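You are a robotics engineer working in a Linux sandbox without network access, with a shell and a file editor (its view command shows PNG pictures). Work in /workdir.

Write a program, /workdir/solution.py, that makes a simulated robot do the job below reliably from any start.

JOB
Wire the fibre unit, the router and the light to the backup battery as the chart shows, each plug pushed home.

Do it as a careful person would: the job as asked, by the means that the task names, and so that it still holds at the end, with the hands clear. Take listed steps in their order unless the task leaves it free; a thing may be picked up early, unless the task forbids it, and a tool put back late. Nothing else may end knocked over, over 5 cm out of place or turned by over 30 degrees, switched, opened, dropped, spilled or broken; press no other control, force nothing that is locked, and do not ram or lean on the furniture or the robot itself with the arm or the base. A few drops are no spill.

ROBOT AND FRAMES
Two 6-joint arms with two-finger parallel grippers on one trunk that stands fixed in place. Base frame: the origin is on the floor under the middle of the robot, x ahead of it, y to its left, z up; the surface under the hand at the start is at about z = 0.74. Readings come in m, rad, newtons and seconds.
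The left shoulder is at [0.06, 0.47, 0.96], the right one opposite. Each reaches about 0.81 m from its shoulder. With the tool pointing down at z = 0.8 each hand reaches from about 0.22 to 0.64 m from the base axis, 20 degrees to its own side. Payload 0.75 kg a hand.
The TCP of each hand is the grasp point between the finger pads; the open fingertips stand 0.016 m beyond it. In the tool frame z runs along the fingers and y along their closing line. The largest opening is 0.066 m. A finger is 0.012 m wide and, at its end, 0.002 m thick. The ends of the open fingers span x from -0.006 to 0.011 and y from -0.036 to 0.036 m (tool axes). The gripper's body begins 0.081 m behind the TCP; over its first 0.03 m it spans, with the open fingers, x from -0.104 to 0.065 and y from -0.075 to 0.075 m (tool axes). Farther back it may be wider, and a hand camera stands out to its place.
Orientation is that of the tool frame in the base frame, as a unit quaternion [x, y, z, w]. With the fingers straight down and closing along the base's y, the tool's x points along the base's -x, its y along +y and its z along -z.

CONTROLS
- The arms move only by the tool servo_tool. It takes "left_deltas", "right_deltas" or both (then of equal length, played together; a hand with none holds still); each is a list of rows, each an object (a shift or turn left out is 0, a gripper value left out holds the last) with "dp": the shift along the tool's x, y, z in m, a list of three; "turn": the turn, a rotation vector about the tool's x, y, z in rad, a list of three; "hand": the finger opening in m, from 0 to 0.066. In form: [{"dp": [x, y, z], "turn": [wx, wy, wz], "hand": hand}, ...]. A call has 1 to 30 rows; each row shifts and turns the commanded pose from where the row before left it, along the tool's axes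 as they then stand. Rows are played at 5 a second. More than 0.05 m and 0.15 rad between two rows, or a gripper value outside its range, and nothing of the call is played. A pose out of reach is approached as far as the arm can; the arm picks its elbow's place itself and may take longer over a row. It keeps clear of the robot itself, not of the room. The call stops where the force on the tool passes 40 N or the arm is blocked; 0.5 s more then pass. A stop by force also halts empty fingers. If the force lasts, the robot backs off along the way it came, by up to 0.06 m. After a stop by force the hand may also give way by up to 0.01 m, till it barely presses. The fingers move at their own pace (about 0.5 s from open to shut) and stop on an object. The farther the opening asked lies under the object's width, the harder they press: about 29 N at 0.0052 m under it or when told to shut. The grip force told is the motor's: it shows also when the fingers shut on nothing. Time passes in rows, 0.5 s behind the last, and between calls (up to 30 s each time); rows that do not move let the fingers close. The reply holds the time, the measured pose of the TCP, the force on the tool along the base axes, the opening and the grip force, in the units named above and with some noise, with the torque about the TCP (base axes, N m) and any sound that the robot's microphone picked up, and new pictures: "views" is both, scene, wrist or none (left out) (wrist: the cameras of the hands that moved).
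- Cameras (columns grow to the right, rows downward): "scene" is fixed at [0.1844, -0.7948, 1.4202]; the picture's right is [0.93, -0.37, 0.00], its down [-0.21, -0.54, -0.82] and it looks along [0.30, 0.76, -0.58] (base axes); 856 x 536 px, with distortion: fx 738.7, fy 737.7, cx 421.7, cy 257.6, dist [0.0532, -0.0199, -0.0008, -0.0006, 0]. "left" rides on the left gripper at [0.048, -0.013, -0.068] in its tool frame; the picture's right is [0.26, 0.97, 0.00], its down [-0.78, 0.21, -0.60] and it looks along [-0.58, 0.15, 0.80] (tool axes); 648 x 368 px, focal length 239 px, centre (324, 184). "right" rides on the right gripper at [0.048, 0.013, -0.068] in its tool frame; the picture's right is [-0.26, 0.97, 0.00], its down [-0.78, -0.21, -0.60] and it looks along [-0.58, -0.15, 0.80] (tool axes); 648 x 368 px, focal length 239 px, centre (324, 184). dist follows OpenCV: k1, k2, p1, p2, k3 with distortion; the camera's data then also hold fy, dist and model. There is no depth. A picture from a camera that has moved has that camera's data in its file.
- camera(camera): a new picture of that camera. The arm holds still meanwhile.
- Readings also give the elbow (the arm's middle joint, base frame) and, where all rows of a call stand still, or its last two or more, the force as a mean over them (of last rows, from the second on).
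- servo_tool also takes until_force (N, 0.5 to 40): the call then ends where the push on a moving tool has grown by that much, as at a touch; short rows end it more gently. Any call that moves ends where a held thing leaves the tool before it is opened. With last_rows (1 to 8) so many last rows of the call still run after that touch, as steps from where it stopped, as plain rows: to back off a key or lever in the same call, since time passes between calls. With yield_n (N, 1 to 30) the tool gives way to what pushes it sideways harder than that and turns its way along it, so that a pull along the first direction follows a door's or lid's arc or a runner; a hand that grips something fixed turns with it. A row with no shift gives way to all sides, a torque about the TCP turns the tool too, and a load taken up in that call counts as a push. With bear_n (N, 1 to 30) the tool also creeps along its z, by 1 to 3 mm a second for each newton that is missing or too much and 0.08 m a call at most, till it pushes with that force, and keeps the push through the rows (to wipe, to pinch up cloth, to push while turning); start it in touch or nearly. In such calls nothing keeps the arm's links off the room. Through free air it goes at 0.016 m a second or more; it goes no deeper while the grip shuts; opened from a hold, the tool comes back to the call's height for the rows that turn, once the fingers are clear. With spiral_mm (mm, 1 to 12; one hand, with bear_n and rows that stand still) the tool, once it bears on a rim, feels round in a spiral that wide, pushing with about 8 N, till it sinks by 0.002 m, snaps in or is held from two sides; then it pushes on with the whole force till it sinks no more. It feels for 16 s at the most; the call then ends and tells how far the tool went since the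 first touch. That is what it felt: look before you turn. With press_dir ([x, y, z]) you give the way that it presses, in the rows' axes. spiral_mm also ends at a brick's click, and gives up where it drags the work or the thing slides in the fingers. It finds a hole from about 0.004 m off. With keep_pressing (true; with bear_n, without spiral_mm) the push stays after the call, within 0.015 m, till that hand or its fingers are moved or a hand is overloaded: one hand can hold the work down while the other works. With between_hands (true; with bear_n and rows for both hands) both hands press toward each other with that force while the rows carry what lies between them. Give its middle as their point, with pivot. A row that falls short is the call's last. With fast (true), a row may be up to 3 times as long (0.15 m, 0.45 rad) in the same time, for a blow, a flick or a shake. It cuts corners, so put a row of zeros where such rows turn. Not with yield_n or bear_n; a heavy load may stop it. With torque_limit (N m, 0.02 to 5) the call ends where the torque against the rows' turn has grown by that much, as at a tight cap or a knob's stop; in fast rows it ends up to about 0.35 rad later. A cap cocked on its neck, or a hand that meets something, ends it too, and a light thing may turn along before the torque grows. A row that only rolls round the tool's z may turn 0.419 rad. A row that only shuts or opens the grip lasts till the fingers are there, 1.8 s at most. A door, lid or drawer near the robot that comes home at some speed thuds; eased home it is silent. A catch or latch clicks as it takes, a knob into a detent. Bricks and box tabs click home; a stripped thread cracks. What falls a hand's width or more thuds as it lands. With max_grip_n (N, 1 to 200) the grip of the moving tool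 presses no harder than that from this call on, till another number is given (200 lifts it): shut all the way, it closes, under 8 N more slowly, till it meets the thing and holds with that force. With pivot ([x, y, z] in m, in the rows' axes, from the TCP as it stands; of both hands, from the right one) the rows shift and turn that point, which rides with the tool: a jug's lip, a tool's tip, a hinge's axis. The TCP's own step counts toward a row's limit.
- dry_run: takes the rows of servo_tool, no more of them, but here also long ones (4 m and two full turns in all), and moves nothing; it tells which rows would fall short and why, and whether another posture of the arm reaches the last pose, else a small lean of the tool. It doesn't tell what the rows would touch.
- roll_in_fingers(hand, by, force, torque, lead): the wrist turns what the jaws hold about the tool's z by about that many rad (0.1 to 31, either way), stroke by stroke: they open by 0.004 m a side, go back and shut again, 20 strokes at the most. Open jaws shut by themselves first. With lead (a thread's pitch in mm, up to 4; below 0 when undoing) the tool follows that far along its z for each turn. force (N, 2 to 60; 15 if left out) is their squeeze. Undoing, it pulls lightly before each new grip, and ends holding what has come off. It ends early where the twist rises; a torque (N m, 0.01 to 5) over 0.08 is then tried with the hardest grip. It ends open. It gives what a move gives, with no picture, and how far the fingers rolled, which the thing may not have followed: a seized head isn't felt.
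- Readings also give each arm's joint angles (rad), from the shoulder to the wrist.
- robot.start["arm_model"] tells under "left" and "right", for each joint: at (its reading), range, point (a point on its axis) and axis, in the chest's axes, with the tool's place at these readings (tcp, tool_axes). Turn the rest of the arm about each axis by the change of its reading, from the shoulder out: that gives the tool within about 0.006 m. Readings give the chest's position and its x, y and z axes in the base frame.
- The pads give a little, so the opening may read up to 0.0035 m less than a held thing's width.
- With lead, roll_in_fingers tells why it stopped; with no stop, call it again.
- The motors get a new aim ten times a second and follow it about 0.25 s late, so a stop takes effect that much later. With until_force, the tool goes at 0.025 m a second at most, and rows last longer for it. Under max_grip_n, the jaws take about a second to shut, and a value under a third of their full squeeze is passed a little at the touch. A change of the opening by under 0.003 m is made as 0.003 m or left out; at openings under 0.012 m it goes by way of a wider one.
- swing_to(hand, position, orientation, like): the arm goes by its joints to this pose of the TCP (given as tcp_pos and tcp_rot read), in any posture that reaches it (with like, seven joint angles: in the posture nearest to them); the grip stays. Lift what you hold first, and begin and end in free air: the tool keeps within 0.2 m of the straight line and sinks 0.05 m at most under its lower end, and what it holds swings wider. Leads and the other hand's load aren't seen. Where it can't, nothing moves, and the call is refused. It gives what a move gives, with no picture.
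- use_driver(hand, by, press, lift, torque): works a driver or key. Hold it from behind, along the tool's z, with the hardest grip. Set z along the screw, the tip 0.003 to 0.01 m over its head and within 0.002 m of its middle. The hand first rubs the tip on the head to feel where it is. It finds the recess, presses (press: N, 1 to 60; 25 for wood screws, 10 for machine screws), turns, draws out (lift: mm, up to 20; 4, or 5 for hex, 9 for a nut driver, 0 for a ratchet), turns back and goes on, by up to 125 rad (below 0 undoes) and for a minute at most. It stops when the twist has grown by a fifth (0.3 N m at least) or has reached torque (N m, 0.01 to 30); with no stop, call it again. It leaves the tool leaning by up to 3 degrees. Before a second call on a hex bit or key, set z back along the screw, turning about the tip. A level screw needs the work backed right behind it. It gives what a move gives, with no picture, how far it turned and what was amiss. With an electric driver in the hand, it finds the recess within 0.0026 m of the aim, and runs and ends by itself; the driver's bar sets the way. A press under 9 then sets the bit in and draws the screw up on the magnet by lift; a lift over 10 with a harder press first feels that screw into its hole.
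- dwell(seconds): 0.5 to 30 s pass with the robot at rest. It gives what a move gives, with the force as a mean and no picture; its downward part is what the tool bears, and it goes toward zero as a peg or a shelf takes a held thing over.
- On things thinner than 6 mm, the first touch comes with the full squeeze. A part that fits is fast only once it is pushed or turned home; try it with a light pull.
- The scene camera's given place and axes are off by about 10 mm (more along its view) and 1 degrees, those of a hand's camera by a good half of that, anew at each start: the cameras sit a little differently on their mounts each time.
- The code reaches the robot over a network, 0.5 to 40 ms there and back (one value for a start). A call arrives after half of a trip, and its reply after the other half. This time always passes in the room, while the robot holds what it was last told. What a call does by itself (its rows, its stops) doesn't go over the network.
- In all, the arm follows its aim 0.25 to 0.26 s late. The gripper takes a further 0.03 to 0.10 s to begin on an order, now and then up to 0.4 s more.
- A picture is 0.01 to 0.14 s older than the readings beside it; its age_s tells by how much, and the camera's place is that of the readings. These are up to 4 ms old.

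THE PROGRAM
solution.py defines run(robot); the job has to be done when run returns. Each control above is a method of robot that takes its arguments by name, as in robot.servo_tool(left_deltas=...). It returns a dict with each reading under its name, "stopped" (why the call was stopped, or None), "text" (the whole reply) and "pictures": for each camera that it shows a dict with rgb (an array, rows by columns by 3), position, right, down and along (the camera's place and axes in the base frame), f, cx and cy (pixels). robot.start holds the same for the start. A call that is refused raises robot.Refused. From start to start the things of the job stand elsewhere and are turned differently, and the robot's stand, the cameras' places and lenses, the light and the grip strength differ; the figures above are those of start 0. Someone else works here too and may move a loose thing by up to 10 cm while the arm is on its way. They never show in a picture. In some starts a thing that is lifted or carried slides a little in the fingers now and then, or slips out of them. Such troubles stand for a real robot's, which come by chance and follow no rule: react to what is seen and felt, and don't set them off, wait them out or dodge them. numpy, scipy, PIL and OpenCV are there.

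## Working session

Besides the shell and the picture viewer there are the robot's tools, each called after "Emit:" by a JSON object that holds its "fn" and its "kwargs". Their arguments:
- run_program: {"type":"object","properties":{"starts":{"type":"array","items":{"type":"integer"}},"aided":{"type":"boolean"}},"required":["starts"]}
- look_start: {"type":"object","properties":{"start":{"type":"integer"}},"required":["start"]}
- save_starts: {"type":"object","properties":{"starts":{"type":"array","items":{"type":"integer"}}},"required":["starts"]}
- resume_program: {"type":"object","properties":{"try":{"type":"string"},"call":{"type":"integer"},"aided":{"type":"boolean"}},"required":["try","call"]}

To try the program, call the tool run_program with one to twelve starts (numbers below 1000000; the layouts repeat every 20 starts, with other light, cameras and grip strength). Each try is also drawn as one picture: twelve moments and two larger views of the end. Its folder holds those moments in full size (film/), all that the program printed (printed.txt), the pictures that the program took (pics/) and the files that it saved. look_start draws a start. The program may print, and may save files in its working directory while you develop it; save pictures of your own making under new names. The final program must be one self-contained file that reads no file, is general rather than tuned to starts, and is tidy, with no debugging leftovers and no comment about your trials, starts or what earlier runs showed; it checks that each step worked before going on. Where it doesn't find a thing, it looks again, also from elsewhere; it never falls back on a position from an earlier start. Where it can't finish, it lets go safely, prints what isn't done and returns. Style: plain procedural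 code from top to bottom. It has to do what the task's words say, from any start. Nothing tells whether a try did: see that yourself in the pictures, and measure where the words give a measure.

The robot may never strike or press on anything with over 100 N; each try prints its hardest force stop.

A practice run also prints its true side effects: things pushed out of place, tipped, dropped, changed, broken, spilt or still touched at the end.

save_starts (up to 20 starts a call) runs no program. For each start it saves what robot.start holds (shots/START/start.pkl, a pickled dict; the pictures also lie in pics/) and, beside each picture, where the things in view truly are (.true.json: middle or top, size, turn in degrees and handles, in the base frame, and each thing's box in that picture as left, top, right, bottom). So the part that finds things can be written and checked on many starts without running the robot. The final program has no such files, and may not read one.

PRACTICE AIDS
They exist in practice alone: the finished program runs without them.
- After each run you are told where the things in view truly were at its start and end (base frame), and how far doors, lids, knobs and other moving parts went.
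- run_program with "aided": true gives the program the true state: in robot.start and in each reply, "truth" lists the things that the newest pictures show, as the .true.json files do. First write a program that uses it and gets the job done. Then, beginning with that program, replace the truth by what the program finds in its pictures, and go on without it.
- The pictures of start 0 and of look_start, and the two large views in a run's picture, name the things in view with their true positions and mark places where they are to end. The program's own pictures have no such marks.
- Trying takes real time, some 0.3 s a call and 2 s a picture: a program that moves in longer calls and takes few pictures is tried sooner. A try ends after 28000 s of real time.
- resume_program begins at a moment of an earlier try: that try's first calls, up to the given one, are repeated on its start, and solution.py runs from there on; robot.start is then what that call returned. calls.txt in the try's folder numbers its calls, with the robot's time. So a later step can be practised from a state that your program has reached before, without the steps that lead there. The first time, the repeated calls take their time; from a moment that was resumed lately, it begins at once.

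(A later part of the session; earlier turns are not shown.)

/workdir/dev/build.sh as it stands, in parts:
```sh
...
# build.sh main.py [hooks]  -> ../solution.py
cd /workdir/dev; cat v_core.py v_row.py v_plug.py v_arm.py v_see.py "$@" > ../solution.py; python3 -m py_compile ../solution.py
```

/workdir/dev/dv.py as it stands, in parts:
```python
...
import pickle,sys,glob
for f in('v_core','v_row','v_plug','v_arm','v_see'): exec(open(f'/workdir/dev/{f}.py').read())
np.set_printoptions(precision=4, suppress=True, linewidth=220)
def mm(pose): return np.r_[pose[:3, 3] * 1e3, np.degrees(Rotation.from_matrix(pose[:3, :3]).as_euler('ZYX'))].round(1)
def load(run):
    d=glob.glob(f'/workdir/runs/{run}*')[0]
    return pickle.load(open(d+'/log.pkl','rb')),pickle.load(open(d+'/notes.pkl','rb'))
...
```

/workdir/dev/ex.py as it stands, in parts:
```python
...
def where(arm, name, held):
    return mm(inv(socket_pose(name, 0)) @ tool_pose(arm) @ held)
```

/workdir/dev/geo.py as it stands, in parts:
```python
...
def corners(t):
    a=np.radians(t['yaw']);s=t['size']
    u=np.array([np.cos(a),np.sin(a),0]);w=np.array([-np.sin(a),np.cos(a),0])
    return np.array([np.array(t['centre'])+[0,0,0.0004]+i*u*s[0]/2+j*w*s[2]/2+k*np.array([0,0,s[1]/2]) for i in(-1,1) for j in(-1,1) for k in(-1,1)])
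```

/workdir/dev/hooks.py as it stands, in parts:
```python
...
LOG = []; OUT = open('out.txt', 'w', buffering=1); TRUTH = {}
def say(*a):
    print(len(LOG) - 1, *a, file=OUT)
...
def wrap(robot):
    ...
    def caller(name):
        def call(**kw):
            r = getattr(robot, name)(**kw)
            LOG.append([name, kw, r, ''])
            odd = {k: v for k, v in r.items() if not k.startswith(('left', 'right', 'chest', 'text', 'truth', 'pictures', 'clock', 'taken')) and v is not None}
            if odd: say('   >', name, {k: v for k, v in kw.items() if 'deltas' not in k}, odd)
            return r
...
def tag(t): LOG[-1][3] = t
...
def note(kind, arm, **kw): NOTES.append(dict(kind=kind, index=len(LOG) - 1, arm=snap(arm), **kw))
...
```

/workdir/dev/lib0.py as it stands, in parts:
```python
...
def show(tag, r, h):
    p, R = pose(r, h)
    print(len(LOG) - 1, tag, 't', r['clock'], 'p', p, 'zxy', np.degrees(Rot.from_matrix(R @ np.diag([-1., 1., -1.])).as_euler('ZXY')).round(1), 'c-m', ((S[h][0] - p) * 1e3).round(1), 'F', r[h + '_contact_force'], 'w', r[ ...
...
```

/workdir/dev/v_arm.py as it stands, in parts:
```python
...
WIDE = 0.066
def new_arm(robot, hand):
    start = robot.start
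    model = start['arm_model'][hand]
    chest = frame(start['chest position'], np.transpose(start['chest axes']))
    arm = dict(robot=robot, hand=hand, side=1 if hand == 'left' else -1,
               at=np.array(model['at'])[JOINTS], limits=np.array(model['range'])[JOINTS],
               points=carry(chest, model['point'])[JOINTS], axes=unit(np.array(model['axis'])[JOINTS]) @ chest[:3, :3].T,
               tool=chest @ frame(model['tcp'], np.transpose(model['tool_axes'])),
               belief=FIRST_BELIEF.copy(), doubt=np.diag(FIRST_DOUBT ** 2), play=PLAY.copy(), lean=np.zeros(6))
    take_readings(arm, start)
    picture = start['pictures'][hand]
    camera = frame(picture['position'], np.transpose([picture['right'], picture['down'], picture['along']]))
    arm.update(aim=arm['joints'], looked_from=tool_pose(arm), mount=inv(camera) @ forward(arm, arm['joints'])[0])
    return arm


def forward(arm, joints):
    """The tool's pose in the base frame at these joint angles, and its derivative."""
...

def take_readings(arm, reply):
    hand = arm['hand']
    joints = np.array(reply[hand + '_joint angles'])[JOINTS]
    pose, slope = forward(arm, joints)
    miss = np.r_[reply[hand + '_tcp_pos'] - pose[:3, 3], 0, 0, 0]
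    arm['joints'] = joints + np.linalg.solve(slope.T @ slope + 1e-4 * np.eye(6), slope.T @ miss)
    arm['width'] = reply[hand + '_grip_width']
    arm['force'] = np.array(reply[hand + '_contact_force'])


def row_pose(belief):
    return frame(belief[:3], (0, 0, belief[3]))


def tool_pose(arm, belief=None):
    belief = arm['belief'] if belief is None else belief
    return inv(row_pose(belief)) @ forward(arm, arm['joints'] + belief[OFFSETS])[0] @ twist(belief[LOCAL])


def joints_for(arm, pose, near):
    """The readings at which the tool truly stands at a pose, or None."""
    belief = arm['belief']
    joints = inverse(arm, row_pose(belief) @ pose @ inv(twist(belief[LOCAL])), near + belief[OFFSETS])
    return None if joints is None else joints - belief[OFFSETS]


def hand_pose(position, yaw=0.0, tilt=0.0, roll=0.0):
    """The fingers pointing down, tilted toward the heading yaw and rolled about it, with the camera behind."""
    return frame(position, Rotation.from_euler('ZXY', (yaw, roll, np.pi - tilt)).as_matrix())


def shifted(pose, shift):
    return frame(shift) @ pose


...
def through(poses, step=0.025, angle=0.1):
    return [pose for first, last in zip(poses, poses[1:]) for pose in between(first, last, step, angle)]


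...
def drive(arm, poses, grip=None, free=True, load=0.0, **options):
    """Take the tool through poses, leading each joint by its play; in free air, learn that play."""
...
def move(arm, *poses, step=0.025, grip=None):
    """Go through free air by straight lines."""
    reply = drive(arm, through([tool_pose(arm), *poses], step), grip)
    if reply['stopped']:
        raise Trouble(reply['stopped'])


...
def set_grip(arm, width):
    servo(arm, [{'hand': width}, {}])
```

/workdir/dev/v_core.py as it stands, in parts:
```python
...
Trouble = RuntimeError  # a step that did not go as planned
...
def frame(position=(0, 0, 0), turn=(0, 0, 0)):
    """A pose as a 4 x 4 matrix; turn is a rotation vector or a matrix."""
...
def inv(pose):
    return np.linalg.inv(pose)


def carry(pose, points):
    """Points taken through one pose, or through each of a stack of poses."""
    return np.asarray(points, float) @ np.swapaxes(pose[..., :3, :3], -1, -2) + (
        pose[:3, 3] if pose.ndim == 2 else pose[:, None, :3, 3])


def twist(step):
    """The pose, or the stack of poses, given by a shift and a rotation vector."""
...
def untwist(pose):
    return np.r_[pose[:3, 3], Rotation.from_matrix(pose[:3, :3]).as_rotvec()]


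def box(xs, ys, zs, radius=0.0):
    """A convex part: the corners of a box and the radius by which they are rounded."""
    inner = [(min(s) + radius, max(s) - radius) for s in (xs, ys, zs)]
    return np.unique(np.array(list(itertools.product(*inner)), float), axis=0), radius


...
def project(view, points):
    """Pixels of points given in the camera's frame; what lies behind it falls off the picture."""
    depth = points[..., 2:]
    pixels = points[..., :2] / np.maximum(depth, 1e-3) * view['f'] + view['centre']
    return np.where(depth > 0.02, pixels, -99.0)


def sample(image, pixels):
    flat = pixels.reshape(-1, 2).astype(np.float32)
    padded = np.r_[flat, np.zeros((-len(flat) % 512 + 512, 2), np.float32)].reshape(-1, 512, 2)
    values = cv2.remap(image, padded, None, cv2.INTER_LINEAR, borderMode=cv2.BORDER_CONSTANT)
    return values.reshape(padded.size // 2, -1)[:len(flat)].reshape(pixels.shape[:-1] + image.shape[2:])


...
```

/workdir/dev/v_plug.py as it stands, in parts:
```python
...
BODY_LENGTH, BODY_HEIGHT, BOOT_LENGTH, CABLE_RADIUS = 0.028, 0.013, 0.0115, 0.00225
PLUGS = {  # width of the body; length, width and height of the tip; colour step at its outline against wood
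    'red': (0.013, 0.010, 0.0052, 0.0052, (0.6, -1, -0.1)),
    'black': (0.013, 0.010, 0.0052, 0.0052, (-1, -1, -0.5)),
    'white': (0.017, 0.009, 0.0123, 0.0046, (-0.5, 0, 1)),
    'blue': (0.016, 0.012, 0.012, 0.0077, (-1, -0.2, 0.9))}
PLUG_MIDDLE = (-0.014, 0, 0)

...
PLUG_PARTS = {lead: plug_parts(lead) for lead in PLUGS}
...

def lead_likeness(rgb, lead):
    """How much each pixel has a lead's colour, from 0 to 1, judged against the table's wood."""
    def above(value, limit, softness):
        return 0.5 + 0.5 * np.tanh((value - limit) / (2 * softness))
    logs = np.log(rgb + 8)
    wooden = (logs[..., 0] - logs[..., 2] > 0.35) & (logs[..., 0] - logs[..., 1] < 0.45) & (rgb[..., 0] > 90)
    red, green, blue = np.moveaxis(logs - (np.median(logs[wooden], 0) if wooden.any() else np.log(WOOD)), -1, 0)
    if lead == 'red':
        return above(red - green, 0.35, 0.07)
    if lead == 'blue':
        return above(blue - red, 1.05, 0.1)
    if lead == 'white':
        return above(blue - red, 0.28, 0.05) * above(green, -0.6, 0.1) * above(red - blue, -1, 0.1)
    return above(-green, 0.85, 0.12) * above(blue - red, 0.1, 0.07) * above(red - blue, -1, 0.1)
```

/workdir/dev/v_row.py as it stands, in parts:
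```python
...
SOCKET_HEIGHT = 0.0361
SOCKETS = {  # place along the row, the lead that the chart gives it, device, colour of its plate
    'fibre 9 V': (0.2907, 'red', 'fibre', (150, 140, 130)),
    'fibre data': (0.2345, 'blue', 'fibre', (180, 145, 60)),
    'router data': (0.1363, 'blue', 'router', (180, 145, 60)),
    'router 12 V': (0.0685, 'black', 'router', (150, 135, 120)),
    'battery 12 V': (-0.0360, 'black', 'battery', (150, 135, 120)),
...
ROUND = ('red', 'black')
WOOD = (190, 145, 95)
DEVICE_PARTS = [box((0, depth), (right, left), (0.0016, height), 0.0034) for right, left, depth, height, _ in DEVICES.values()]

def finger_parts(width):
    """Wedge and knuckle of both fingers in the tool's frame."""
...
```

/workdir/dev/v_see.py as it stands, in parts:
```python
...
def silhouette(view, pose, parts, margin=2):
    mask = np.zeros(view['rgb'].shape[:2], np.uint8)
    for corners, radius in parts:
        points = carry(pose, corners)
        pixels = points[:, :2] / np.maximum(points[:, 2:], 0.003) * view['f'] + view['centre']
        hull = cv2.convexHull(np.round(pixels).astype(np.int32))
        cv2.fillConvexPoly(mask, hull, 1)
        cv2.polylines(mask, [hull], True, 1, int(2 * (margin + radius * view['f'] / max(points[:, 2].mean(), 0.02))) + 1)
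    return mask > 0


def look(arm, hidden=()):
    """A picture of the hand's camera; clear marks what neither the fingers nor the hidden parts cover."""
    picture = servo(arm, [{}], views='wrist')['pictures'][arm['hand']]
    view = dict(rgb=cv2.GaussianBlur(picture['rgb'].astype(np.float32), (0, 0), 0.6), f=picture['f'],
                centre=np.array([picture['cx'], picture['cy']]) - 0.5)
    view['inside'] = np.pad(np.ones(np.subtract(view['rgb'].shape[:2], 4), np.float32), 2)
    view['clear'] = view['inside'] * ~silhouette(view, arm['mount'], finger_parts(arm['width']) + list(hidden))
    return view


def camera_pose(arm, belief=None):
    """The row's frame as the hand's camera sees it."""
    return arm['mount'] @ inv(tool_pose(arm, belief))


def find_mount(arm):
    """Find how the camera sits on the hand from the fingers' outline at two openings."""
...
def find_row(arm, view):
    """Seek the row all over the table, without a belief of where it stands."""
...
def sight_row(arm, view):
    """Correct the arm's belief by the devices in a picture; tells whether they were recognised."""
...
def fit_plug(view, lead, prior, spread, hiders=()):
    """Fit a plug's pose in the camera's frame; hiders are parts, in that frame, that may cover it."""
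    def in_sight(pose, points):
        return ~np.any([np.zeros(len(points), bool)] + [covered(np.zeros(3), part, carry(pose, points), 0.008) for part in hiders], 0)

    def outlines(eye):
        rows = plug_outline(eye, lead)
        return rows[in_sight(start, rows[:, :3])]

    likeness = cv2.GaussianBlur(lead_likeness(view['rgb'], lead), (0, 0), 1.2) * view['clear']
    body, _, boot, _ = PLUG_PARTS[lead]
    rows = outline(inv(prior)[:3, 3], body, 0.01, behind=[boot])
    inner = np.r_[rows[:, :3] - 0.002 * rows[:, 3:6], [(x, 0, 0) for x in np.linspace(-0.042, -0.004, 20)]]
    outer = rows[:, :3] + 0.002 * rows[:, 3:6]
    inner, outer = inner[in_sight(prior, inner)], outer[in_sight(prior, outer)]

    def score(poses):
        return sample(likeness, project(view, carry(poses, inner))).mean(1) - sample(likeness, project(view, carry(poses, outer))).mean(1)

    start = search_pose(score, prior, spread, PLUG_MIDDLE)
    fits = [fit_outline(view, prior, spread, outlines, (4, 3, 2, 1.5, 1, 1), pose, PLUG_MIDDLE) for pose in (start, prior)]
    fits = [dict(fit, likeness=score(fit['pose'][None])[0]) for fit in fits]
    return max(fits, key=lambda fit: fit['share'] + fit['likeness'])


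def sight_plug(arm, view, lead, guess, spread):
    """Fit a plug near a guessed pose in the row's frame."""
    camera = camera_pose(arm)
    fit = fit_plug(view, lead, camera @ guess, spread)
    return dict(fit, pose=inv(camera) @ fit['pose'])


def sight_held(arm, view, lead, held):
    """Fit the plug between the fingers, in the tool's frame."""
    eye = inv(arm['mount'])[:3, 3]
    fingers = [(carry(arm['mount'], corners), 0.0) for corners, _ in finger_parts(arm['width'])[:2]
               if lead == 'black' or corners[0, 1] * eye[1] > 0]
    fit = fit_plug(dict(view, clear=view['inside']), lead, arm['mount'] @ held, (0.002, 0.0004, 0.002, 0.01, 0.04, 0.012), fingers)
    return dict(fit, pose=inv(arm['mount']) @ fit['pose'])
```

```bash
cd /workdir/dev
python3 - <<'E'
s=open('hooks.py').read()
s=s.replace("'clock', 'taken'))","'clock', 'taken', 'stops so', 'stopped in'))").replace("{k: v for k, v in kw.items() if 'deltas' not in k}, odd)","str(odd)[:150])")
open('hooks.py','w').write(s)

s=open('v_row.py').read()
s=s.replace('''DEVICE_PARTS = [''','''TALL_PARTS = [box((0.012, 0.06), (-0.286, -0.237), (0, 0.125)), box((0.072, 0.1), (0.036, 0.168), (0, 0.145))]  # lamp, aerials
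DEVICE_PARTS = [''')
open('v_row.py','w').write(s)

s=open('v_plug.py').read()
a=s.index("def lead_likeness")
s=s[:a]+'''def lead_colours(rgb):
    """How much each pixel has each lead's colour, from 0 to 1, judged against the table's wood."""
    def above(value, limit, softness):
        return 0.5 + 0.5 * np.tanh((value - limit) / (2 * softness))

    logs = np.log(rgb + 8)
    wooden = (np.abs(logs[..., 0] - logs[..., 2] - 0.72) < 0.38) & (logs[..., 0] - logs[..., 1] < 0.45) & (rgb[..., 0] > 90)
    wood = np.median(logs[wooden], 0) if wooden.any() else np.log(np.float32(WOOD))
    red, green, blue = np.moveaxis(logs - wood, -1, 0)
    return {'red': above(red - green, 0.35, 0.07),
            'black': above(-green, 0.85, 0.12) * above(blue - red, 0.1, 0.07) * above(red - blue, -1, 0.1),
            'white': above(green, -0.6, 0.1) * above(blue - red, 0.28, 0.05) * above(red - blue, -1, 0.1),
            'blue': above(blue - red, 1.05, 0.1)}
'''
s=s.replace("PLUG_MIDDLE =","CABLES = {'red': 0.46, 'black': 0.24, 'white': 0.24, 'blue': 0.225}  # length between the plugs\nPLUG_MIDDLE =")
open('v_plug.py','w').write(s)

s=open('v_see.py').read()
s=s.replace('''        pixels = points[:, :2] / np.maximum(points[:, 2:], 0.003) * view['f'] + view['centre']
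        hull = cv2.convexHull(np.round(pixels).astype(np.int32))
''','''        ahead, behind = points[points[:, 2] > 0.004], points[points[:, 2] <= 0.004]
        if not len(ahead):
            continue
        points = np.vstack([ahead] + [ahead + (far - ahead) * (0.004 - ahead[:, 2:]) / (far[2] - ahead[:, 2:]) for far in behind])
        hull = cv2.convexHull(np.round(points[:, :2] / points[:, 2:] * view['f'] + view['centre']).astype(np.int32))
''').replace("max(points[:, 2].mean(), 0.02)","max(ahead[:, 2].mean(), 0.05)")
s=s.replace("    return view\n","    view['colours'] = lead_colours(view['rgb'])\n    return view\n",1)
s=s.replace("lead_likeness(view['rgb'], lead)","view['colours'][lead]")
s+='''

TABLE = np.stack(np.meshgrid(np.arange(-0.38, 0.08, 0.002), np.arange(-0.58, 0.58, 0.002), 0.008, indexing='ij'), -1)[:, :, 0]
ON_PLUG = np.array([(x, y, 0) for x in (-4, -10, -16, -22) for y in (-3, 3)] + [(x, 0, 0) for x in range(-50, -28, 4)]) / 1000
OFF_PLUG = np.array([(x, 0, 0) for x in (13, 17, 21)] + [(x, side * y, 0) for x, y in ((-7, 16), (-20, 16), (-40, 10), (-46, 10)) for side in (-1, 1)]) / 1000


def socket_pose(name, gap=0.0):
    return frame((-gap, SOCKETS[name][0], SOCKET_HEIGHT))


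def look_at_table(arm, filled):
    """A picture in which the devices, and the plugs in the filled sockets, are blanked out."""
    view = look(arm)
    sight_row(arm, view)
    camera = camera_pose(arm)
    plugs = [(carry(socket_pose(name), corners), radius) for name in filled for corners, radius in PLUG_PARTS[SOCKETS[name][1]][:3]]
    return dict(view, camera=camera, clear=view['clear'] * ~silhouette(view, camera, DEVICE_PARTS + TALL_PARTS + plugs))


def find_plugs(view, lead):
    """The plugs of a lead that a picture shows lying on the table."""
    camera = view['camera']
    eye = inv(camera)[:3, 3]
    colour = view['colours'][lead] * view['clear']
    near = np.linalg.norm(TABLE - eye, axis=2) < min(0.45, 2.2 * eye[2])
    flat = sample(colour, project(view, carry(camera, TABLE))) * near
    blobs = cv2.blur(flat, (5, 5)) - cv2.blur(flat, (21, 21))
    tries = np.array([(x, y, 0, 0, 0, yaw) for yaw in np.radians(np.arange(0, 360, 10))
                      for x in np.arange(-0.008, 0.009, 0.002) for y in np.arange(-0.008, 0.009, 0.002)])
    plugs = []
    while blobs.max() > 0.42 and len(plugs) < 4:
        place = TABLE[np.unravel_index(blobs.argmax(), blobs.shape)]
        blobs[np.linalg.norm(TABLE - place, axis=2) < 0.024] = 0
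        poses = frame((*place[:2], BODY_HEIGHT / 2)) @ twist(tries) @ inv(frame(PLUG_MIDDLE))
        on, off = (sample(colour, project(view, carry(camera @ poses, points))).mean(1) for points in (ON_PLUG, OFF_PLUG))
        best = (on - off).argmax()
        reverse = np.where(np.cos(tries[:, 5] - tries[best, 5]) < 0, on - off, -1).argmax()
        fits = [dict(fit_plug(view, lead, camera @ poses[k], (0.003, 0.003, 0.002, 0.05, 0.05, 0.12)), outline=(on - off)[k])
                for k in (best, reverse) if (on - off)[k] > max(0.4, (on - off)[best] - 0.15)]
        if fits:
            fit = max(fits, key=lambda f: f['share'] + f['likeness'] + f['outline'])
            seen = sample(view['clear'], project(view, carry(fit['pose'], np.r_[ON_PLUG, OFF_PLUG]))).mean()
            plugs.append(dict(fit, lead=lead, pose=inv(camera) @ fit['pose'], merit=(fit['share'] + fit['likeness'] + fit['outline']) / 3 * seen ** 0.5))
    return [plug for plug in plugs if plug['merit'] > 0.5]


def clutter(views, points, but=None):
    """How much each point of the table is taken by leads other than the one named, from 0 to 1."""
    taken, seen = 0, 0
    for view in views:
        pixels = project(view, carry(view['camera'], points))
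        weight = sample(view['clear'], pixels) / np.linalg.norm(carry(view['camera'], points), axis=-1) ** 4
        taken = taken + weight * np.max([sample(colour, pixels) for lead, colour in view['colours'].items() if lead != but], 0)
        seen = seen + weight
    return (taken + 0.5) / (seen + 1)
'''
open('v_see.py','w').write(s)
s=open('dv.py').read()
s=s.replace("    return view\n","    view['colours']=lead_colours(view['rgb'])\n    return view\n",1).replace("'v_see')","'v_see','v_plan')")
open('dv.py','w').write(s)

s=open('v_arm.py').read()
s=s.replace('''    take_readings(arm, reply)
    if reply['stopped'] or 'bear_n' in options:
''','''    take_readings(arm, reply)
    arm['heard'] += str(reply.get('heard') or '')
    if reply['stopped']:
''').replace("lean=np.zeros(6))\n    take_readings(arm, start)","lean=np.zeros(6),\n               heard='', held=None)\n    take_readings(arm, start)")
open('v_arm.py','w').write(s)
E
cat > v_plan.py <<'E'


# ---------------------------------------------------------------- planning
CARRY_HEIGHT = 0.06
BESIDE_PLUG = np.array([(x, side * y, -3) for x in range(-28, -3, 4) for y in (10, 13, 16) for side in (-1, 1)]) / 1000
OBSTACLES = np.array([(corners.min(0) - radius, corners.max(0) + radius) for corners, radius in DEVICE_PARTS + TALL_PARTS]
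                     + [((0.11, -0.6, 0), (0.4, 0.3, 0.3))])  # the last one stands for the chart
HAND_BODY = np.r_[[(x, y, z) for x in np.linspace(-0.104, 0.065, 10) for y in np.linspace(-0.075, 0.075, 9) for z in (-0.081, -0.111)],
                  [(x, y, z) for x, z in ((0.035, -0.076), (0.048, -0.064), (0.066, -0.056)) for y in (-0.035, 0, 0.035)]]


def heading(pose):
    return np.arctan2(pose[1, 0], pose[0, 0])


def level(pose, height=None):
    return frame((*pose[:2, 3], pose[2, 3] if height is None else height), (0, 0, heading(pose)))


def opening(lead):
    return PLUGS[lead][0] + 0.012


def grasp(lead, tilt, roll=0.0, lift=0.0):
    """The tool's pose in the frame of a plug on the table, with the fingers' ends just clear of the table."""
    tool = hand_pose((0, 0, 0), 0, tilt)
    front, middle, rear = carry(tool, [(x, 0, 0.016) for x in (-0.006, 0.0025, 0.011)])
    height = -0.0057 - min(front[2], rear[2]) + opening(lead) / 2 * abs(np.sin(roll)) + lift
    return frame(turn=(roll, 0, 0)) @ shifted(tool, (-0.015 - middle[0] - (middle[2] + height) * np.tan(tilt), 0, height))


def backed(pose, distance):
    return pose @ frame((0, 0, -distance))


def is_clear(poses, width):
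    """Whether the hand keeps off the devices, and its body off the table, at all these poses."""
    wedges = [corners for corners, _ in finger_parts(width)]
    fingers = np.vstack([c[:4] + (c[4:] - c[:4]) * t for c in wedges[:2] for t in np.linspace(0, 1, 9)] + wedges[2:])
    for points, margin in ((fingers, 0.003), (HAND_BODY, 0.007)):
        points = carry(np.array(poses), points).reshape(-1, 1, 3)
        if ((points > OBSTACLES[:, 0] - margin) & (points < OBSTACLES[:, 1] + margin)).all(2).any():
            return False
    return points[..., 2].min() > 0.015


def strain(arm, poses):
    """How near the arm comes to its limits on the way through these poses; infinite where it can't go."""
    joints, worst = arm['at'], 0.0
    for pose in through([hand_pose(poses[0][:3, 3], 0, 0.2)] * 2 + list(poses), 0.15, 0.5):
        joints = joints_for(arm, pose, joints)
        if joints is None:
            return np.inf
        room = min(np.min(joints - arm['limits'][:, 0]), np.min(arm['limits'][:, 1] - joints))
        worst = max(worst, (0.3 - room) / 0.2, (1.15 - joints[2]) / 0.45, (0.45 - joints[4]) / 0.3)
    return worst ** 2 if worst < 1 else np.inf


def approach(plug, hold):
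    """The tool's way down onto a plug."""
    tool = plug @ hold
    first = backed(tool, 0.07) @ frame((0.015, 0, 0))
    return [shifted(first, (0, 0, 0.16 - first[2, 3])), first, backed(tool, 0.03), tool]


def carry_route(plug, goal):
    """The poses of a plug on its way from where it lies to above a goal."""
    lifted = shifted(plug, (0, 0, CARRY_HEIGHT - plug[2, 3]))
    toward = np.clip(goal[1, 3] - plug[1, 3], -0.03, 0.03)
    return [lifted, shifted(lifted, (min(0, -0.1 - plug[0, 3]), toward, 0)), shifted(goal, (0, 0, CARRY_HEIGHT - goal[2, 3]))]


def seat_pose(name, gap, roll=0.0):
    return socket_pose(name, gap) @ frame(turn=(roll, 0, 0))


def move_cost(arm, lead, plug, tilt, roll, stops):
    """The strain of picking a plug up in this way and taking it through stops; infinite where that can't be done."""
    down = approach(plug, grasp(lead, tilt, roll))
    held = inv(grasp(lead, tilt))
    way = [down[-1]] + [pose @ inv(held) for pose in carry_route(down[-1] @ held, stops[0]) + stops]
    if not (is_clear(through(down), opening(lead)) and is_clear(through(way, 0.03, 0.2), PLUGS[lead][0]) and is_clear(way[-1:], opening(lead))):
        return np.inf
    return strain(arm, down + way[1:])


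def plan_insertion(arms, plug, name, grasp_rolls=(0, -0.15, 0.15)):
    """The easiest way to take a plug straight to a socket, or None."""
    lead, best = SOCKETS[name][1], None
    for arm in arms:
        rolls = (0, 0.2, 0.4, 0.6) if lead in ROUND else (0,)
        ways = sorted((8 * (tilt - 0.47) ** 2 + 3 * abs(roll) + seat_roll, tilt, roll, -arm['side'] * seat_roll)
                      for tilt in (0.27, 0.37, 0.47, 0.57, 0.67) for roll in grasp_rolls for seat_roll in rolls)
        for cost, tilt, roll, seat_roll in ways:
            stops = [seat_pose(name, gap, seat_roll) for gap in (0.06, -0.002)]
            wrist = carry(row_pose(arm['belief']) @ stops[1] @ grasp(lead, tilt), (0, 0, -0.2))
            if (best is None or cost < best['cost']) and np.linalg.norm(wrist - arm['points'][1]) < 0.6:
                cost += move_cost(arm, lead, plug, tilt, roll, stops)
                if cost < (best['cost'] if best else np.inf):
                    best = dict(arm=arm, lead=lead, plug=plug, socket=name, tilt=tilt, roll=roll, seat_roll=seat_roll, cost=cost)
    return best


def partner(name):
    return next(other for other in SOCKETS if other != name and SOCKETS[other][1] == SOCKETS[name][1])


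def plan_shift(arms, plug, name, filled, views):
    """A way to lay a plug down on a free spot from which it can be taken to its socket, or None."""
    lead, y = SOCKETS[name][1], SOCKETS[name][0]
    end = np.sign(y - SOCKETS[partner(name)][0])
    edge = 0.31 - arms[0]['belief'][0]
    spots = []
    for x, across, turn in itertools.product(np.arange(-0.11, edge, -0.02), np.arange(-0.3, 0.31, 0.02), (0.6, 1.0, 1.4)):
        spot = frame((x, y + across, BODY_HEIGHT / 2), (0, 0, end * turn))
        cord = np.linalg.norm(carry(spot, (-0.04, 0, 0)) - socket_pose(partner(name), 0.04)[:3, 3])
        away = np.linalg.norm(spot[:2, 3] - plug[:2, 3])
        if away > 0.02 and (partner(name) not in filled or cord < CABLES[lead] - 0.035):
            spots.append((spot, 4 * away + 2 * abs(across) + 0.3 * abs(untwist(inv(level(plug)) @ spot)[5])))
    if not spots:
        return None
    around = np.r_[BESIDE_PLUG, BESIDE_PLUG * (2, 1.5, 1) + (0.02, 0, 0), ON_PLUG]
    costs = [cost for _, cost in spots] + 8 * clutter(views, carry(np.array([spot for spot, _ in spots]), around), lead).mean(1)
    ways = sorted((abs(tilt - 0.3) + 2 * abs(roll), tilt, roll) for tilt in (0.5, 0.3, 0.1, -0.1) for roll in (0, -0.15, 0.15, -0.3, 0.3, -0.45, 0.45))
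    picks = []
    for arm in arms:
        downs = ((tilt, roll, approach(plug, grasp(lead, tilt, roll))) for _, tilt, roll in ways)
        fit = ((tilt, roll) for tilt, roll, down in downs if is_clear(through(down), opening(lead)) and strain(arm, down) < 1)
        picks += [(arm, tilt, roll) for tilt, roll in itertools.islice(fit, 2)]
    for k in np.argsort(costs)[:150]:
        spot = spots[k][0]
        for arm, tilt, roll in picks:
            if move_cost(arm, lead, plug, tilt, roll, [spot]) < 0.7:
                onward = plan_insertion(arms, spot, name, (0,))
                if onward and onward['cost'] < 1.2:
                    return dict(arm=arm, lead=lead, plug=plug, socket=name, tilt=tilt, roll=roll, spot=spot)
                break
    return None


def next_step(arms, plugs, filled, views, setbacks):
    """Choose the plug to handle next and the way to do it, or None."""
    choices = []
    for lead in PLUGS:
        names = [name for name in SOCKETS if SOCKETS[name][1] == lead and name not in filled]
        ends = sorted((plug['pose'] for plug in plugs if plug['lead'] == lead), key=lambda pose: -pose[1, 3])
        if len(names) == 2 and len(ends) == 1 and heading(ends[0]) < 0:
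            names = names[1:]
        for plug, name in zip(ends, names):
            crowded = clutter(views, carry(plug, BESIDE_PLUG), lead).mean()
            near = min([np.linalg.norm(end[:2, 3] - socket_pose(name, 0.06)[:2, 3]) for end in ends if end is not plug] + [1])
            cost = 12 * crowded + 8 * max(0, 0.2 - near) + (lead != 'red') - 0.7 * (partner(name) in filled) + 0.8 * setbacks[name]
            choices.append((cost, plug, name))
    best = None
    for cost, plug, name in sorted(choices, key=lambda choice: choice[0]):
        if best and cost >= best[0]:
            break
        step = plan_insertion(arms, level(plug), name) if setbacks[name] % 3 < 2 else None
        if step is None and (best is None or cost + 1.5 < best[0]):
            step = plan_shift(arms, level(plug), name, filled, views)
        if step and (best is None or cost + step.get('cost', 1.5) < best[0]):
            best = cost + step.get('cost', 1.5), step
    return best and best[1]
E
cat > v_job.py <<'E'


# ---------------------------------------------------------------- the work
SURVEYS = (((0.37, 0.10, 0.94), 0.0, -0.1), ((0.37, 0.33, 0.94), 0.0, -0.1))
OTHER_SURVEYS = (((0.30, 0.05, 0.90), 0.0, -0.15), ((0.43, 0.12, 0.90), 0.0, 0.1), ((0.36, 0.16, 0.92), -1.3, 0.0),
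                 ((0.40, 0.27, 0.92), 1.3, 0.0), ((0.42, 0.36, 0.90), 0.0, 0.0), ((0.30, 0.30, 0.90), 0.0, -0.15))
AIMS = np.array([(0, 0), (0, -1.6), (0, 1.6), (1.6, 0), (-1.6, 0), (0, -3), (0, 3)]) / 1000  # where a hole is sought


def stand(arm, place, yaw=0.0, tilt=0.0):
    """A pose given in the base frame for the left hand, and mirrored for the right."""
    return inv(row_pose(arm['belief'])) @ hand_pose(np.multiply(place, (1, arm['side'], 1)), yaw * arm['side'], tilt)


def travel(arm, pose, grip=None):
    """Go to a pose above everything, turning the hand by way of straight ahead."""
    here = tool_pose(arm)
    way = [shifted(here, (0, 0, 0.155 - here[2, 3]))] if here[2, 3] < 0.14 else []
    if abs(heading(here @ frame(turn=(0, 0, np.pi))) - heading(pose @ frame(turn=(0, 0, np.pi)))) > 2:
        way.append(hand_pose((*(here[:2, 3] + pose[:2, 3]) / 2, 0.17), 0, 0.2))
    move(arm, *way, pose, step=0.03, grip=grip)


def park(arm):
    travel(arm, stand(arm, *SURVEYS[-1]), WIDE)


def get_bearings(arm):
    """Find the camera's mount, the row of devices and the errors of the joints."""
    for place, tilt in (((0.31, 0.2, 0.93), -0.2), ((0.34, 0.35, 0.90), -0.3), ((0.33, 0.1, 0.88), -0.3)):
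        travel(arm, stand(arm, place, 0, tilt))
        if find_mount(arm):
            break
    for place in ((0.36, 0.12, 0.92), (0.33, 0.05, 0.96), (0.38, 0.22, 0.95), None):
        if place is None:
            raise Trouble('the devices were not found')
        travel(arm, stand(arm, place, 0, 0.35), WIDE)
        if find_row(arm, look(arm)):
            break
    for x, y, z, yaw, tilt in ((-0.13, 0.22, 0.11, -0.3, 0.4), (-0.13, 0.12, 0.10, 0.7, 0.35), (-0.13, 0.09, 0.11, -0.9, 0.3)):
        move(arm, hand_pose((x, y * arm['side'], z), yaw * arm['side'], tilt))
        sight_row(arm, look(arm))


def survey(arms, filled, stands):
    """Look over the table from above; gives the loose plugs and the pictures."""
    views = []
    for arm in arms:
        for place in stands:
            travel(arm, stand(arm, *place), WIDE)
            views.append(look_at_table(arm, filled))
        if stands[-1] != SURVEYS[-1]:
            park(arm)
    plugs = []
    for lead in PLUGS:
        wanted = sum(SOCKETS[name][1] == lead and name not in filled for name in SOCKETS)
        found = []
        for plug in sorted((plug for view in views if wanted for plug in find_plugs(view, lead)), key=lambda plug: -plug['merit']):
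            if all(np.linalg.norm(carry(plug['pose'], PLUG_MIDDLE) - carry(other['pose'], PLUG_MIDDLE)) > 0.025 for other in found):
                found.append(plug)
        plugs += found[:wanted]
    return plugs, views


def close_on(arm, lead, plug, hold, tilt):
    """Close the fingers on a plug and make sure that they hold it and nothing else."""
    set_grip(arm, 0.0)
    if abs(arm['width'] - PLUGS[lead][0] + 0.001) > 0.002:
        raise Trouble(f'the fingers did not close on the {lead} plug')
    seen = inv(tool_pose(arm)) @ plug
    arm['held'] = frame((seen[0, 3], 0, seen[2, 3]), inv(grasp(lead, tilt))[:3, :3])


def pick_up(arm, step, filled):
    lead, plug = step['lead'], step['plug']
    hold = grasp(lead, step['tilt'], step['roll'])
    above, first = approach(plug, hold)[:2]
    travel(arm, above, opening(lead))
    move(arm, first)
    found = [fit['pose'] for fit in find_plugs(look_at_table(arm, filled), lead)]
    found = [pose for pose in found if np.linalg.norm(pose[:3, 3] - plug[:3, 3]) < 0.02 and pose[:3, 0] @ plug[:3, 0] > 0.9]
    if not found:
        raise Trouble(f'the {lead} plug is no longer where it was seen')
    plug = level(found[0])
    for distance, spread in ((0.03, (0.003, 0.003, 0.003, 0.05, 0.05, 0.05)), (0.016, (0.002, 0.002, 0.002, 0.05, 0.05, 0.03))):
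        if not is_clear([backed(plug @ hold, distance), plug @ hold], opening(lead) - 0.004):
            raise Trouble(f'the {lead} plug lies too near the devices')
        move(arm, backed(plug @ hold, distance), step=0.012)
        fit = sight_plug(arm, look(arm), lead, plug, spread)
        if fit['likeness'] < 0.35:
            raise Trouble(f'the {lead} plug has moved')
        plug = level(fit['pose'])
    move(arm, backed(plug @ hold, 0.01), step=0.005)
    drive(arm, through([tool_pose(arm), plug @ hold], 0.004), free=False)
    if tool_pose(arm)[2, 3] > (plug @ hold)[2, 3] + 0.004:
        raise Trouble(f'something lies in the way beside the {lead} plug')
    close_on(arm, lead, plug, hold, step['tilt'])
    return plug


def check_held(arm, lead):
    """Look at the plug in the fingers, which may have slid, and at the devices."""
    parts = [(carry(arm['held'], corners), radius + 0.001) for corners, radius in PLUG_PARTS[lead]]
    view = look(arm, parts)
    if arm['width'] < PLUGS[lead][0] - 0.004:
        arm['held'] = None
        raise Trouble(f'the {lead} plug slipped out of the fingers')
    fit = sight_held(arm, view, lead, arm['held'])
    if fit['share'] > 0.55:
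        arm['held'] = fit['pose']
    return sight_row(arm, view)


def carry_to(arm, lead, goal):
    """Take the held plug to above a goal."""
    route = carry_route(tool_pose(arm) @ arm['held'], goal)
    move(arm, route[0] @ inv(arm['held']), step=0.015)
    check_held(arm, lead)
    move(arm, *(pose @ inv(arm['held']) for pose in route[1:]), step=0.02)


def lay_down(arm, lead, spot):
    move(arm, shifted(spot, (0, 0, 0.012)) @ inv(arm['held']), step=0.015)
    drive(arm, through([tool_pose(arm), shifted(spot, (0, 0, 0.001)) @ inv(arm['held'])], 0.004), free=False)
    release(arm, lead)


def release(arm, lead):
    set_grip(arm, opening(lead))
    arm['held'] = None
    move(arm, shifted(backed(tool_pose(arm), 0.02), (0, 0, 0.015)), step=0.012)


def press(arm, goal, force):
    """Aim the held plug at a pose and add a push along its axis that has no sideways part."""
    tool, slope = forward(arm, arm['joints'])
    push, lever = force * tool[:3, :3] @ arm['held'][:3, 0], tool[:3, :3] @ arm['held'][:3, 3]
    return drive(arm, [goal @ inv(arm['held'])], free=False, load=slope.T @ np.r_[push, np.cross(lever, push)])


def push_in(arm, lead, seat):
    """Push the plug on with growing force. Tells whether it snapped home, and whether it entered at all."""
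    arm['heard'], force, stalls = '', 0, 0
    for _ in range(30):
        before = inv(seat) @ tool_pose(arm) @ arm['held']
        entered = before[0, 3] + PLUGS[lead][1] > 0.004
        if 'snap' in arm['heard'] or stalls > 3 or force > 16 and not entered:
            break
        line = before if entered or force > 4 else frame((before[0, 3], 0, 0))
        reply = press(arm, seat @ line @ frame((0.002, 0, 0), (0, 0.02 * (-1) ** stalls * (stalls > 0), 0)), force)
        gain = (inv(seat) @ tool_pose(arm) @ arm['held'])[0, 3] - before[0, 3]
        if reply['stopped']:
            force, stalls = force - 4, stalls + 1
        elif gain < 0.001 and np.linalg.norm(arm['force']) > 35:
            stalls += 1
        elif gain < 0.001:
            force += 4 if np.linalg.norm(arm['force']) < 30 else 2
    if 'snap' in arm['heard']:
        press(arm, tool_pose(arm) @ arm['held'] @ frame((0.001, 0, 0)), 8)
    arm['lean'] = np.zeros(6)
    press(arm, tool_pose(arm) @ arm['held'], 0)
    return 'snap' in arm['heard'], entered


def insert(arm, step):
    lead, name = step['lead'], step['socket']
    tip = PLUGS[lead][1]

    def go(gap, across=0.0, up=0.0):
        move(arm, shifted(seat_pose(name, tip + gap, step['seat_roll']), (0, across, up)) @ inv(arm['held']), step=0.01)

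    carry_to(arm, lead, seat_pose(name, 0.06, step['seat_roll']))
    go(0.035, up=0.004)
    check_held(arm, lead)
    for across, up in AIMS:
        go(0.016)
        check_held(arm, lead)
        for gap in (0.009, 0.004, 0.001):
            go(gap, across, up)
        snapped, entered = push_in(arm, lead, shifted(seat_pose(name, 0, step['seat_roll']), (0, across, up)))
        if snapped or entered:
            release(arm, lead)
            return snapped
        move(arm, tool_pose(arm) @ arm['held'] @ frame((-0.012, 0, 0)) @ inv(arm['held']), step=0.006)
    raise Trouble(f'the {lead} plug did not enter {name}')


def gap_at(arm, name, roll=0.0):
    """How far the plug in a socket stands out from home, by a close look; None if no plug is seen there."""
    view = look(arm)
    sight_row(arm, view)
    fit = sight_plug(arm, view, SOCKETS[name][1], seat_pose(name, 0.001, roll), (0.004, 0.0007, 0.0007, 0.1, 0.05, 0.04))
    return -fit['pose'][0, 3] if fit['likeness'] > 0.3 else None


def recover(arm, lead):
    """Lay down whatever the hand holds and rise clear."""
    if arm['held'] is not None and arm['width'] > 0.006:
        plug = tool_pose(arm) @ arm['held']
        spot = shifted(level(plug, BODY_HEIGHT / 2), (min(0, -0.1 - plug[0, 3]), 0, 0))
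        move(arm, shifted(spot, (0, 0, plug[2, 3])) @ inv(arm['held']), step=0.012)
        lay_down(arm, lead, spot)
    else:
        release(arm, lead)


def run(robot):
    arms = [new_arm(robot, hand) for hand in ('left', 'right')]
    filled, setbacks = {}, dict.fromkeys(SOCKETS, 0)
    park(arms[1])
    for arm in arms:
        get_bearings(arm)
        park(arm)
    for _ in range(24):
        if len(filled) == len(SOCKETS):
            break
        plugs, views = survey(arms, filled, SURVEYS)
        step = next_step(arms, plugs, filled, views, setbacks)
        if step is None:
            plugs, views = survey(arms, filled, OTHER_SURVEYS)
            step = next_step(arms, plugs, filled, views, setbacks)
        if step is None:
            break
        arm, name = step['arm'], step['socket']
        try:
            pick_up(arm, step, filled)
            if 'spot' in step:
                carry_to(arm, step['lead'], step['spot'])
                lay_down(arm, step['lead'], step['spot'])
                setbacks[name] += setbacks[name] % 3 == 2
            else:
                insert(arm, step)
                filled[name] = step['seat_roll']
                move(arm, shifted(tool_pose(arm), (-0.015, 0, 0.01)), grip=0.045)
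                gap_at(arm, name, step['seat_roll'])
        except Trouble as trouble:
            print(trouble)
            setbacks[name] += 1
            recover(arm, step['lead'])
        park(arm)
    print('not done:', [name for name in SOCKETS if name not in filled])
E
cat > trace.py <<'E'


def true_plugs(arm):
    for n, kw, r, t in LOG[::-1]:
        if r.get('pictures') and 'truth' in r:
            return [t for t in r['truth'] if 'plug' in t['name']]
    return []
def traced(name, show):
    f = globals()[name]
    def g(*a, **k):
        try:
            out = f(*a, **k)
        except Trouble as e:
            if not getattr(e, 'said', 0): say('TROUBLE', name, e); e.said = 1
            raise
        show(out, *a, **k)
        return out
    globals()[name] = g
def _pose(p): return ' '.join(f'{v:.1f}' for v in mm(p))
traced('find_mount', lambda o, arm: say('mount', arm['hand'], o))
traced('get_bearings', lambda o, arm: say('bearings', arm['belief'][:4], np.degrees(arm['belief'][4:10]).round(1)))
traced('look', lambda o, arm, hidden=(): note('look', arm))
traced('look_at_table', lambda o, arm, filled: (tag('table'), note('table', arm, filled=copy.deepcopy(filled))))
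traced('survey', lambda o, *a: say('SURVEY t', LOG[-1][2]['clock'], ' | '.join(f"{p['lead']} {p['pose'][0,3]*1e3:.0f} {p['pose'][1,3]*1e3:.0f} {np.degrees(heading(p['pose'])):.0f} m{p['merit']:.2f}" for p in o[0])))
traced('next_step', lambda o, *a: say('STEP', o and (o['arm']['hand'], {k: (round(float(v), 2) if isinstance(v, (float, int)) else v if isinstance(v, str) else _pose(v)) for k, v in o.items() if k not in ('arm', 'lead')}), 'cpu', round(time.process_time())))
traced('sight_plug', lambda o, arm, view, lead, guess, spread: (tag('plug'), note('plug', arm, lead=lead, guess=guess, spread=spread, pose=o['pose']), say(' plug', _pose(o['pose']), f"s{o['share']:.2f} l{o['likeness']:.2f}")))
traced('sight_held', lambda o, arm, view, lead, held: (tag('held'), note('held', arm, lead=lead, held=held, pose=o['pose']), say(' held tip', _pose(inv(held @ frame((.01, 0, 0))) @ o['pose'] @ frame((.01, 0, 0))), f"s{o['share']:.2f} l{o['likeness']:.2f}")))
traced('check_held', lambda o, arm, lead: o or arm['held'] is None or (tool_pose(arm) @ arm['held'])[2, 3] > .05 or say(' row not recognised'))
traced('close_on', lambda o, arm, lead, plug, hold, tilt, *a: say(' closed', arm['width'], 'off', _pose(inv(plug) @ tool_pose(arm) @ inv(hold)), arm['force']))
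TR = []
traced('press', lambda o, arm, goal, force: TR.append((force, tool_pose(arm) @ arm['held'], np.linalg.norm(arm['force']), 'heard' in o)))
def _push(o, arm, lead, seat):
    y0 = min((s[0] for s in SOCKETS.values()), key=lambda y: abs(y - seat[1, 3]))
    say(' push', lead, o, ' '.join(f"{f}:{p[0,3]*1e3:.1f}{'*' * h}" for f, p, n, h in TR), f'max {max(t[2] for t in TR):.0f}', 'yz', [(round((p[1, 3] - y0) * 1e3, 1), round((p[2, 3] - SOCKET_HEIGHT) * 1e3, 1)) for f, p, n, h in (TR[0], TR[len(TR) // 2], TR[-1])])
    note('push', arm, lead=lead, trace=list(TR), y0=y0, out=o); TR.clear()
traced('push_in', _push)
for _n in ('pick_up', 'insert', 'carry_to', 'lay_down', 'recover'): traced(_n, lambda *a, **k: None)
E
sed -i 's/cat v_core.py v_row.py v_plug.py v_arm.py v_see.py "\$@"/cat v_core.py v_row.py v_plug.py v_arm.py v_see.py v_plan.py v_job.py "$@"/' build.sh
sed -i 's/^np.set_printoptions(precision=4, suppress=True, linewidth=220)$/np.set_printoptions(precision=4, suppress=True, linewidth=220, legacy="1.25")/' hooks.py
./build.sh hooks.py trace.py; python3 -c "import numpy; print(numpy.__version__)"
cat > tplan.py <<'E'
exec(open("dv.py").read())
import types,json,time
S=pickle.load(open('/workdir/shots/0/start.pkl','rb'))
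arms=[new_arm(types.SimpleNamespace(start=S),h) for h in('left','right')]
for st,row in((0,(.505,-.038)),(1,(.554,-.038)),(14,(.504,.012)),(3,(.59,.06)),(5,(.59,-.045))):
    for a in arms:a['belief'][:2]=row
    J=json.load(open(f'/workdir/shots/{st}/pics/000_scene.true.json'));J=J if isinstance(J,list) else J['things']
    for lead in PLUGS:
        P=sorted([level(inv(row_pose(arms[0]['belief']))@frame(t['centre'],(0,0,np.radians(t['yaw']+90)))@frame((.014,0,0)),.0065) for t in J if t['name']==lead+' plug'],key=lambda p:-p[1,3])
        for p,name in zip(P,[n for n in SOCKETS if SOCKETS[n][1]==lead]):
            t=time.time();s=plan_insertion(arms,p,name)
            if s is None:
                clutter=lambda v,pts,but:np.zeros(pts.shape[:-1])
                s=plan_shift(arms,p,name,{},[])
            print(st,name,mm(p)[[0,1,3]],s and (s['arm']['hand'],s['tilt'],s['roll'],s.get('seat_roll'),round(s.get('cost',0),2),mm(s['spot'])[[0,1,3]] if 'spot' in s else ''),round(time.time()-t,1))
E
python3 tplan.py
```

```text
2.3.5
0 fibre 9 V [-218.7  311.7  101. ] ('left', 0.47, 0, 0, np.float64(0.09), '') 0.1
0 battery 9 V [-118.3 -218.7  -79. ] ('right', 0.47, 0, 0, 0.0, '') 0.1
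0 router 12 V [-34.1 165.7  78. ] ('left', 0.27, -0.15, -0.2, np.float64(1.39), '') 0.4
0 battery 12 V [-102.9 -146.7 -102. ] ('right', 0.27, 0, 0, np.float64(0.34), '') 0.3
0 battery 5 V [-67.5  88.9  96. ] ('left', -0.1, -0.15, None, 0, array([-110. ,   71.9,   80.2])) 0.3
0 light 5 V [ -79.7 -228.9  -97. ] ('right', 0.27, 0.15, 0, 0.77, '') 0.0
0 fibre data [-125.5  308.9   96. ] ('left', 0.47, 0, 0, 0.0, '') 0.0
0 router data [-92.5   8.1 -84. ] ('left', 0.47, 0, 0, np.float64(0.04), '') 0.0
1 fibre 9 V [-122.8  370.8   81. ] ('left', 0.47, 0, 0, np.float64(0.03), '') 0.0
1 battery 9 V [-208.2 -161.8  -99. ] ('right', 0.47, 0, 0, 0.0, '') 0.0
1 router 12 V [-100.   93.   86.] ('right', 0.67, 0, 0.4, np.float64(1.54), '') 1.1
1 battery 12 V [-131.5 -224.9  -96. ] ('right', 0.47, 0, 0, np.float64(0.07), '') 0.2
1 battery 5 V [ -57.3 -100.3   79. ] ('right', 0.27, 0, 0, 0.32, '') 0.0
1 light 5 V [-119.7 -412.7 -101. ] ('right', 0.37, 0, 0, np.float64(0.09), '') 0.1
1 fibre data [-86.5 249.   92. ] ('left', 0.27, 0, 0, np.float64(0.51), '') 0.1
1 router data [-89. -54. -94.] ('right', -0.1, 0, None, 0, array([-110. ,  -23.7,  -80.2])) 0.5
14 fibre 9 V [-192.8  376.    89. ] ('left', 0.37, 0, 0, np.float64(0.19), '') 0.1
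14 battery 9 V [-201.2 -163.   -91. ] ('right', 0.47, 0, 0, np.float64(0.02), '') 0.5
14 router 12 V [-105.4  143.6  104. ] ('left', 0.27, 0, 0, np.float64(0.58), '') 0.1
14 battery 12 V [ -28.6 -166.6  -76. ] ('right', 0.3, 0.3, None, 0, array([-110. , -116. ,  -80.2])) 0.8
14 battery 5 V [-172.4  -24.2  100. ] ('right', 0.37, 0, 0, 0.08, '') 0.0
14 light 5 V [-114.6 -338.8  -80. ] ('right', 0.47, 0, 0, np.float64(0.05), '') 0.0
14 fibre data [-145.   318.1  111. ] ('left', 0.47, 0, 0, np.float64(0.05), '') 0.0
14 router data [-35.   35.9 -69. ] ('left', 0.37, 0.15, 0, 0.53, '') 0.0
3 fibre 9 V [-323.  290.   94.] ('left', 0.37, 0, 0, np.float64(0.1), '') 0.1
3 battery 9 V [-284.3 -248.   -87. ] ('right', 0.47, 0, 0.4, np.float64(0.51), '') 0.3
3 router 12 V [-123.5  233.9   84. ] ('left', 0.47, 0, 0, np.float64(0.01), '') 0.0
3 battery 12 V [-158.5  -82.9  -96. ] ('left', 0.47, 0, -0.4, np.float64(0.6), '') 0.2
3 battery 5 V [-268.4  -76.2  100. ] ('right', 0.47, 0, 0, np.float64(0.33), '') 0.1
3 light 5 V [-212.6 -389.8  -80. ] ('right', 0.47, 0, 0, 0.0, '') 0.0
3 fibre data [-235.9  204.4   73. ] ('left', 0.37, 0, 0, 0.08, '') 0.0
3 router data [-330.7  -82.8 -114. ] ('left', 0.37, 0, 0, 0.08, '') 0.0
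5 fibre 9 V [-241.4  303.6  104. ] ('left', 0.47, 0, 0, np.float64(0.0), '') 0.0
5 battery 9 V [-108.6 -218.6  -76. ] ('right', 0.47, 0, 0, 0.0, '') 0.0
5 router 12 V [-140.8  230.    89. ] ('left', 0.37, 0, -0.4, np.float64(1.17), '') 0.7
5 battery 12 V [-146.5  -89.   -92. ] ('right', 0.27, 0.15, 0.2, np.float64(1.61), '') 0.7
5 battery 5 V [-208.  132.   94.] ('right', 0.57, 0, 0, np.float64(0.78), '') 0.3
5 light 5 V [-184. -186.  -86.] ('right', 0.37, 0, 0, 0.08, '') 0.0
5 fibre data [-80.5 308.9  84. ] ('left', 0.37, 0, 0, np.float64(0.29), '') 0.0
5 router data [-111.5    8.1  -96. ] ('left', 0.67, 0.15, 0, np.float64(1.74), '') 0.2
```

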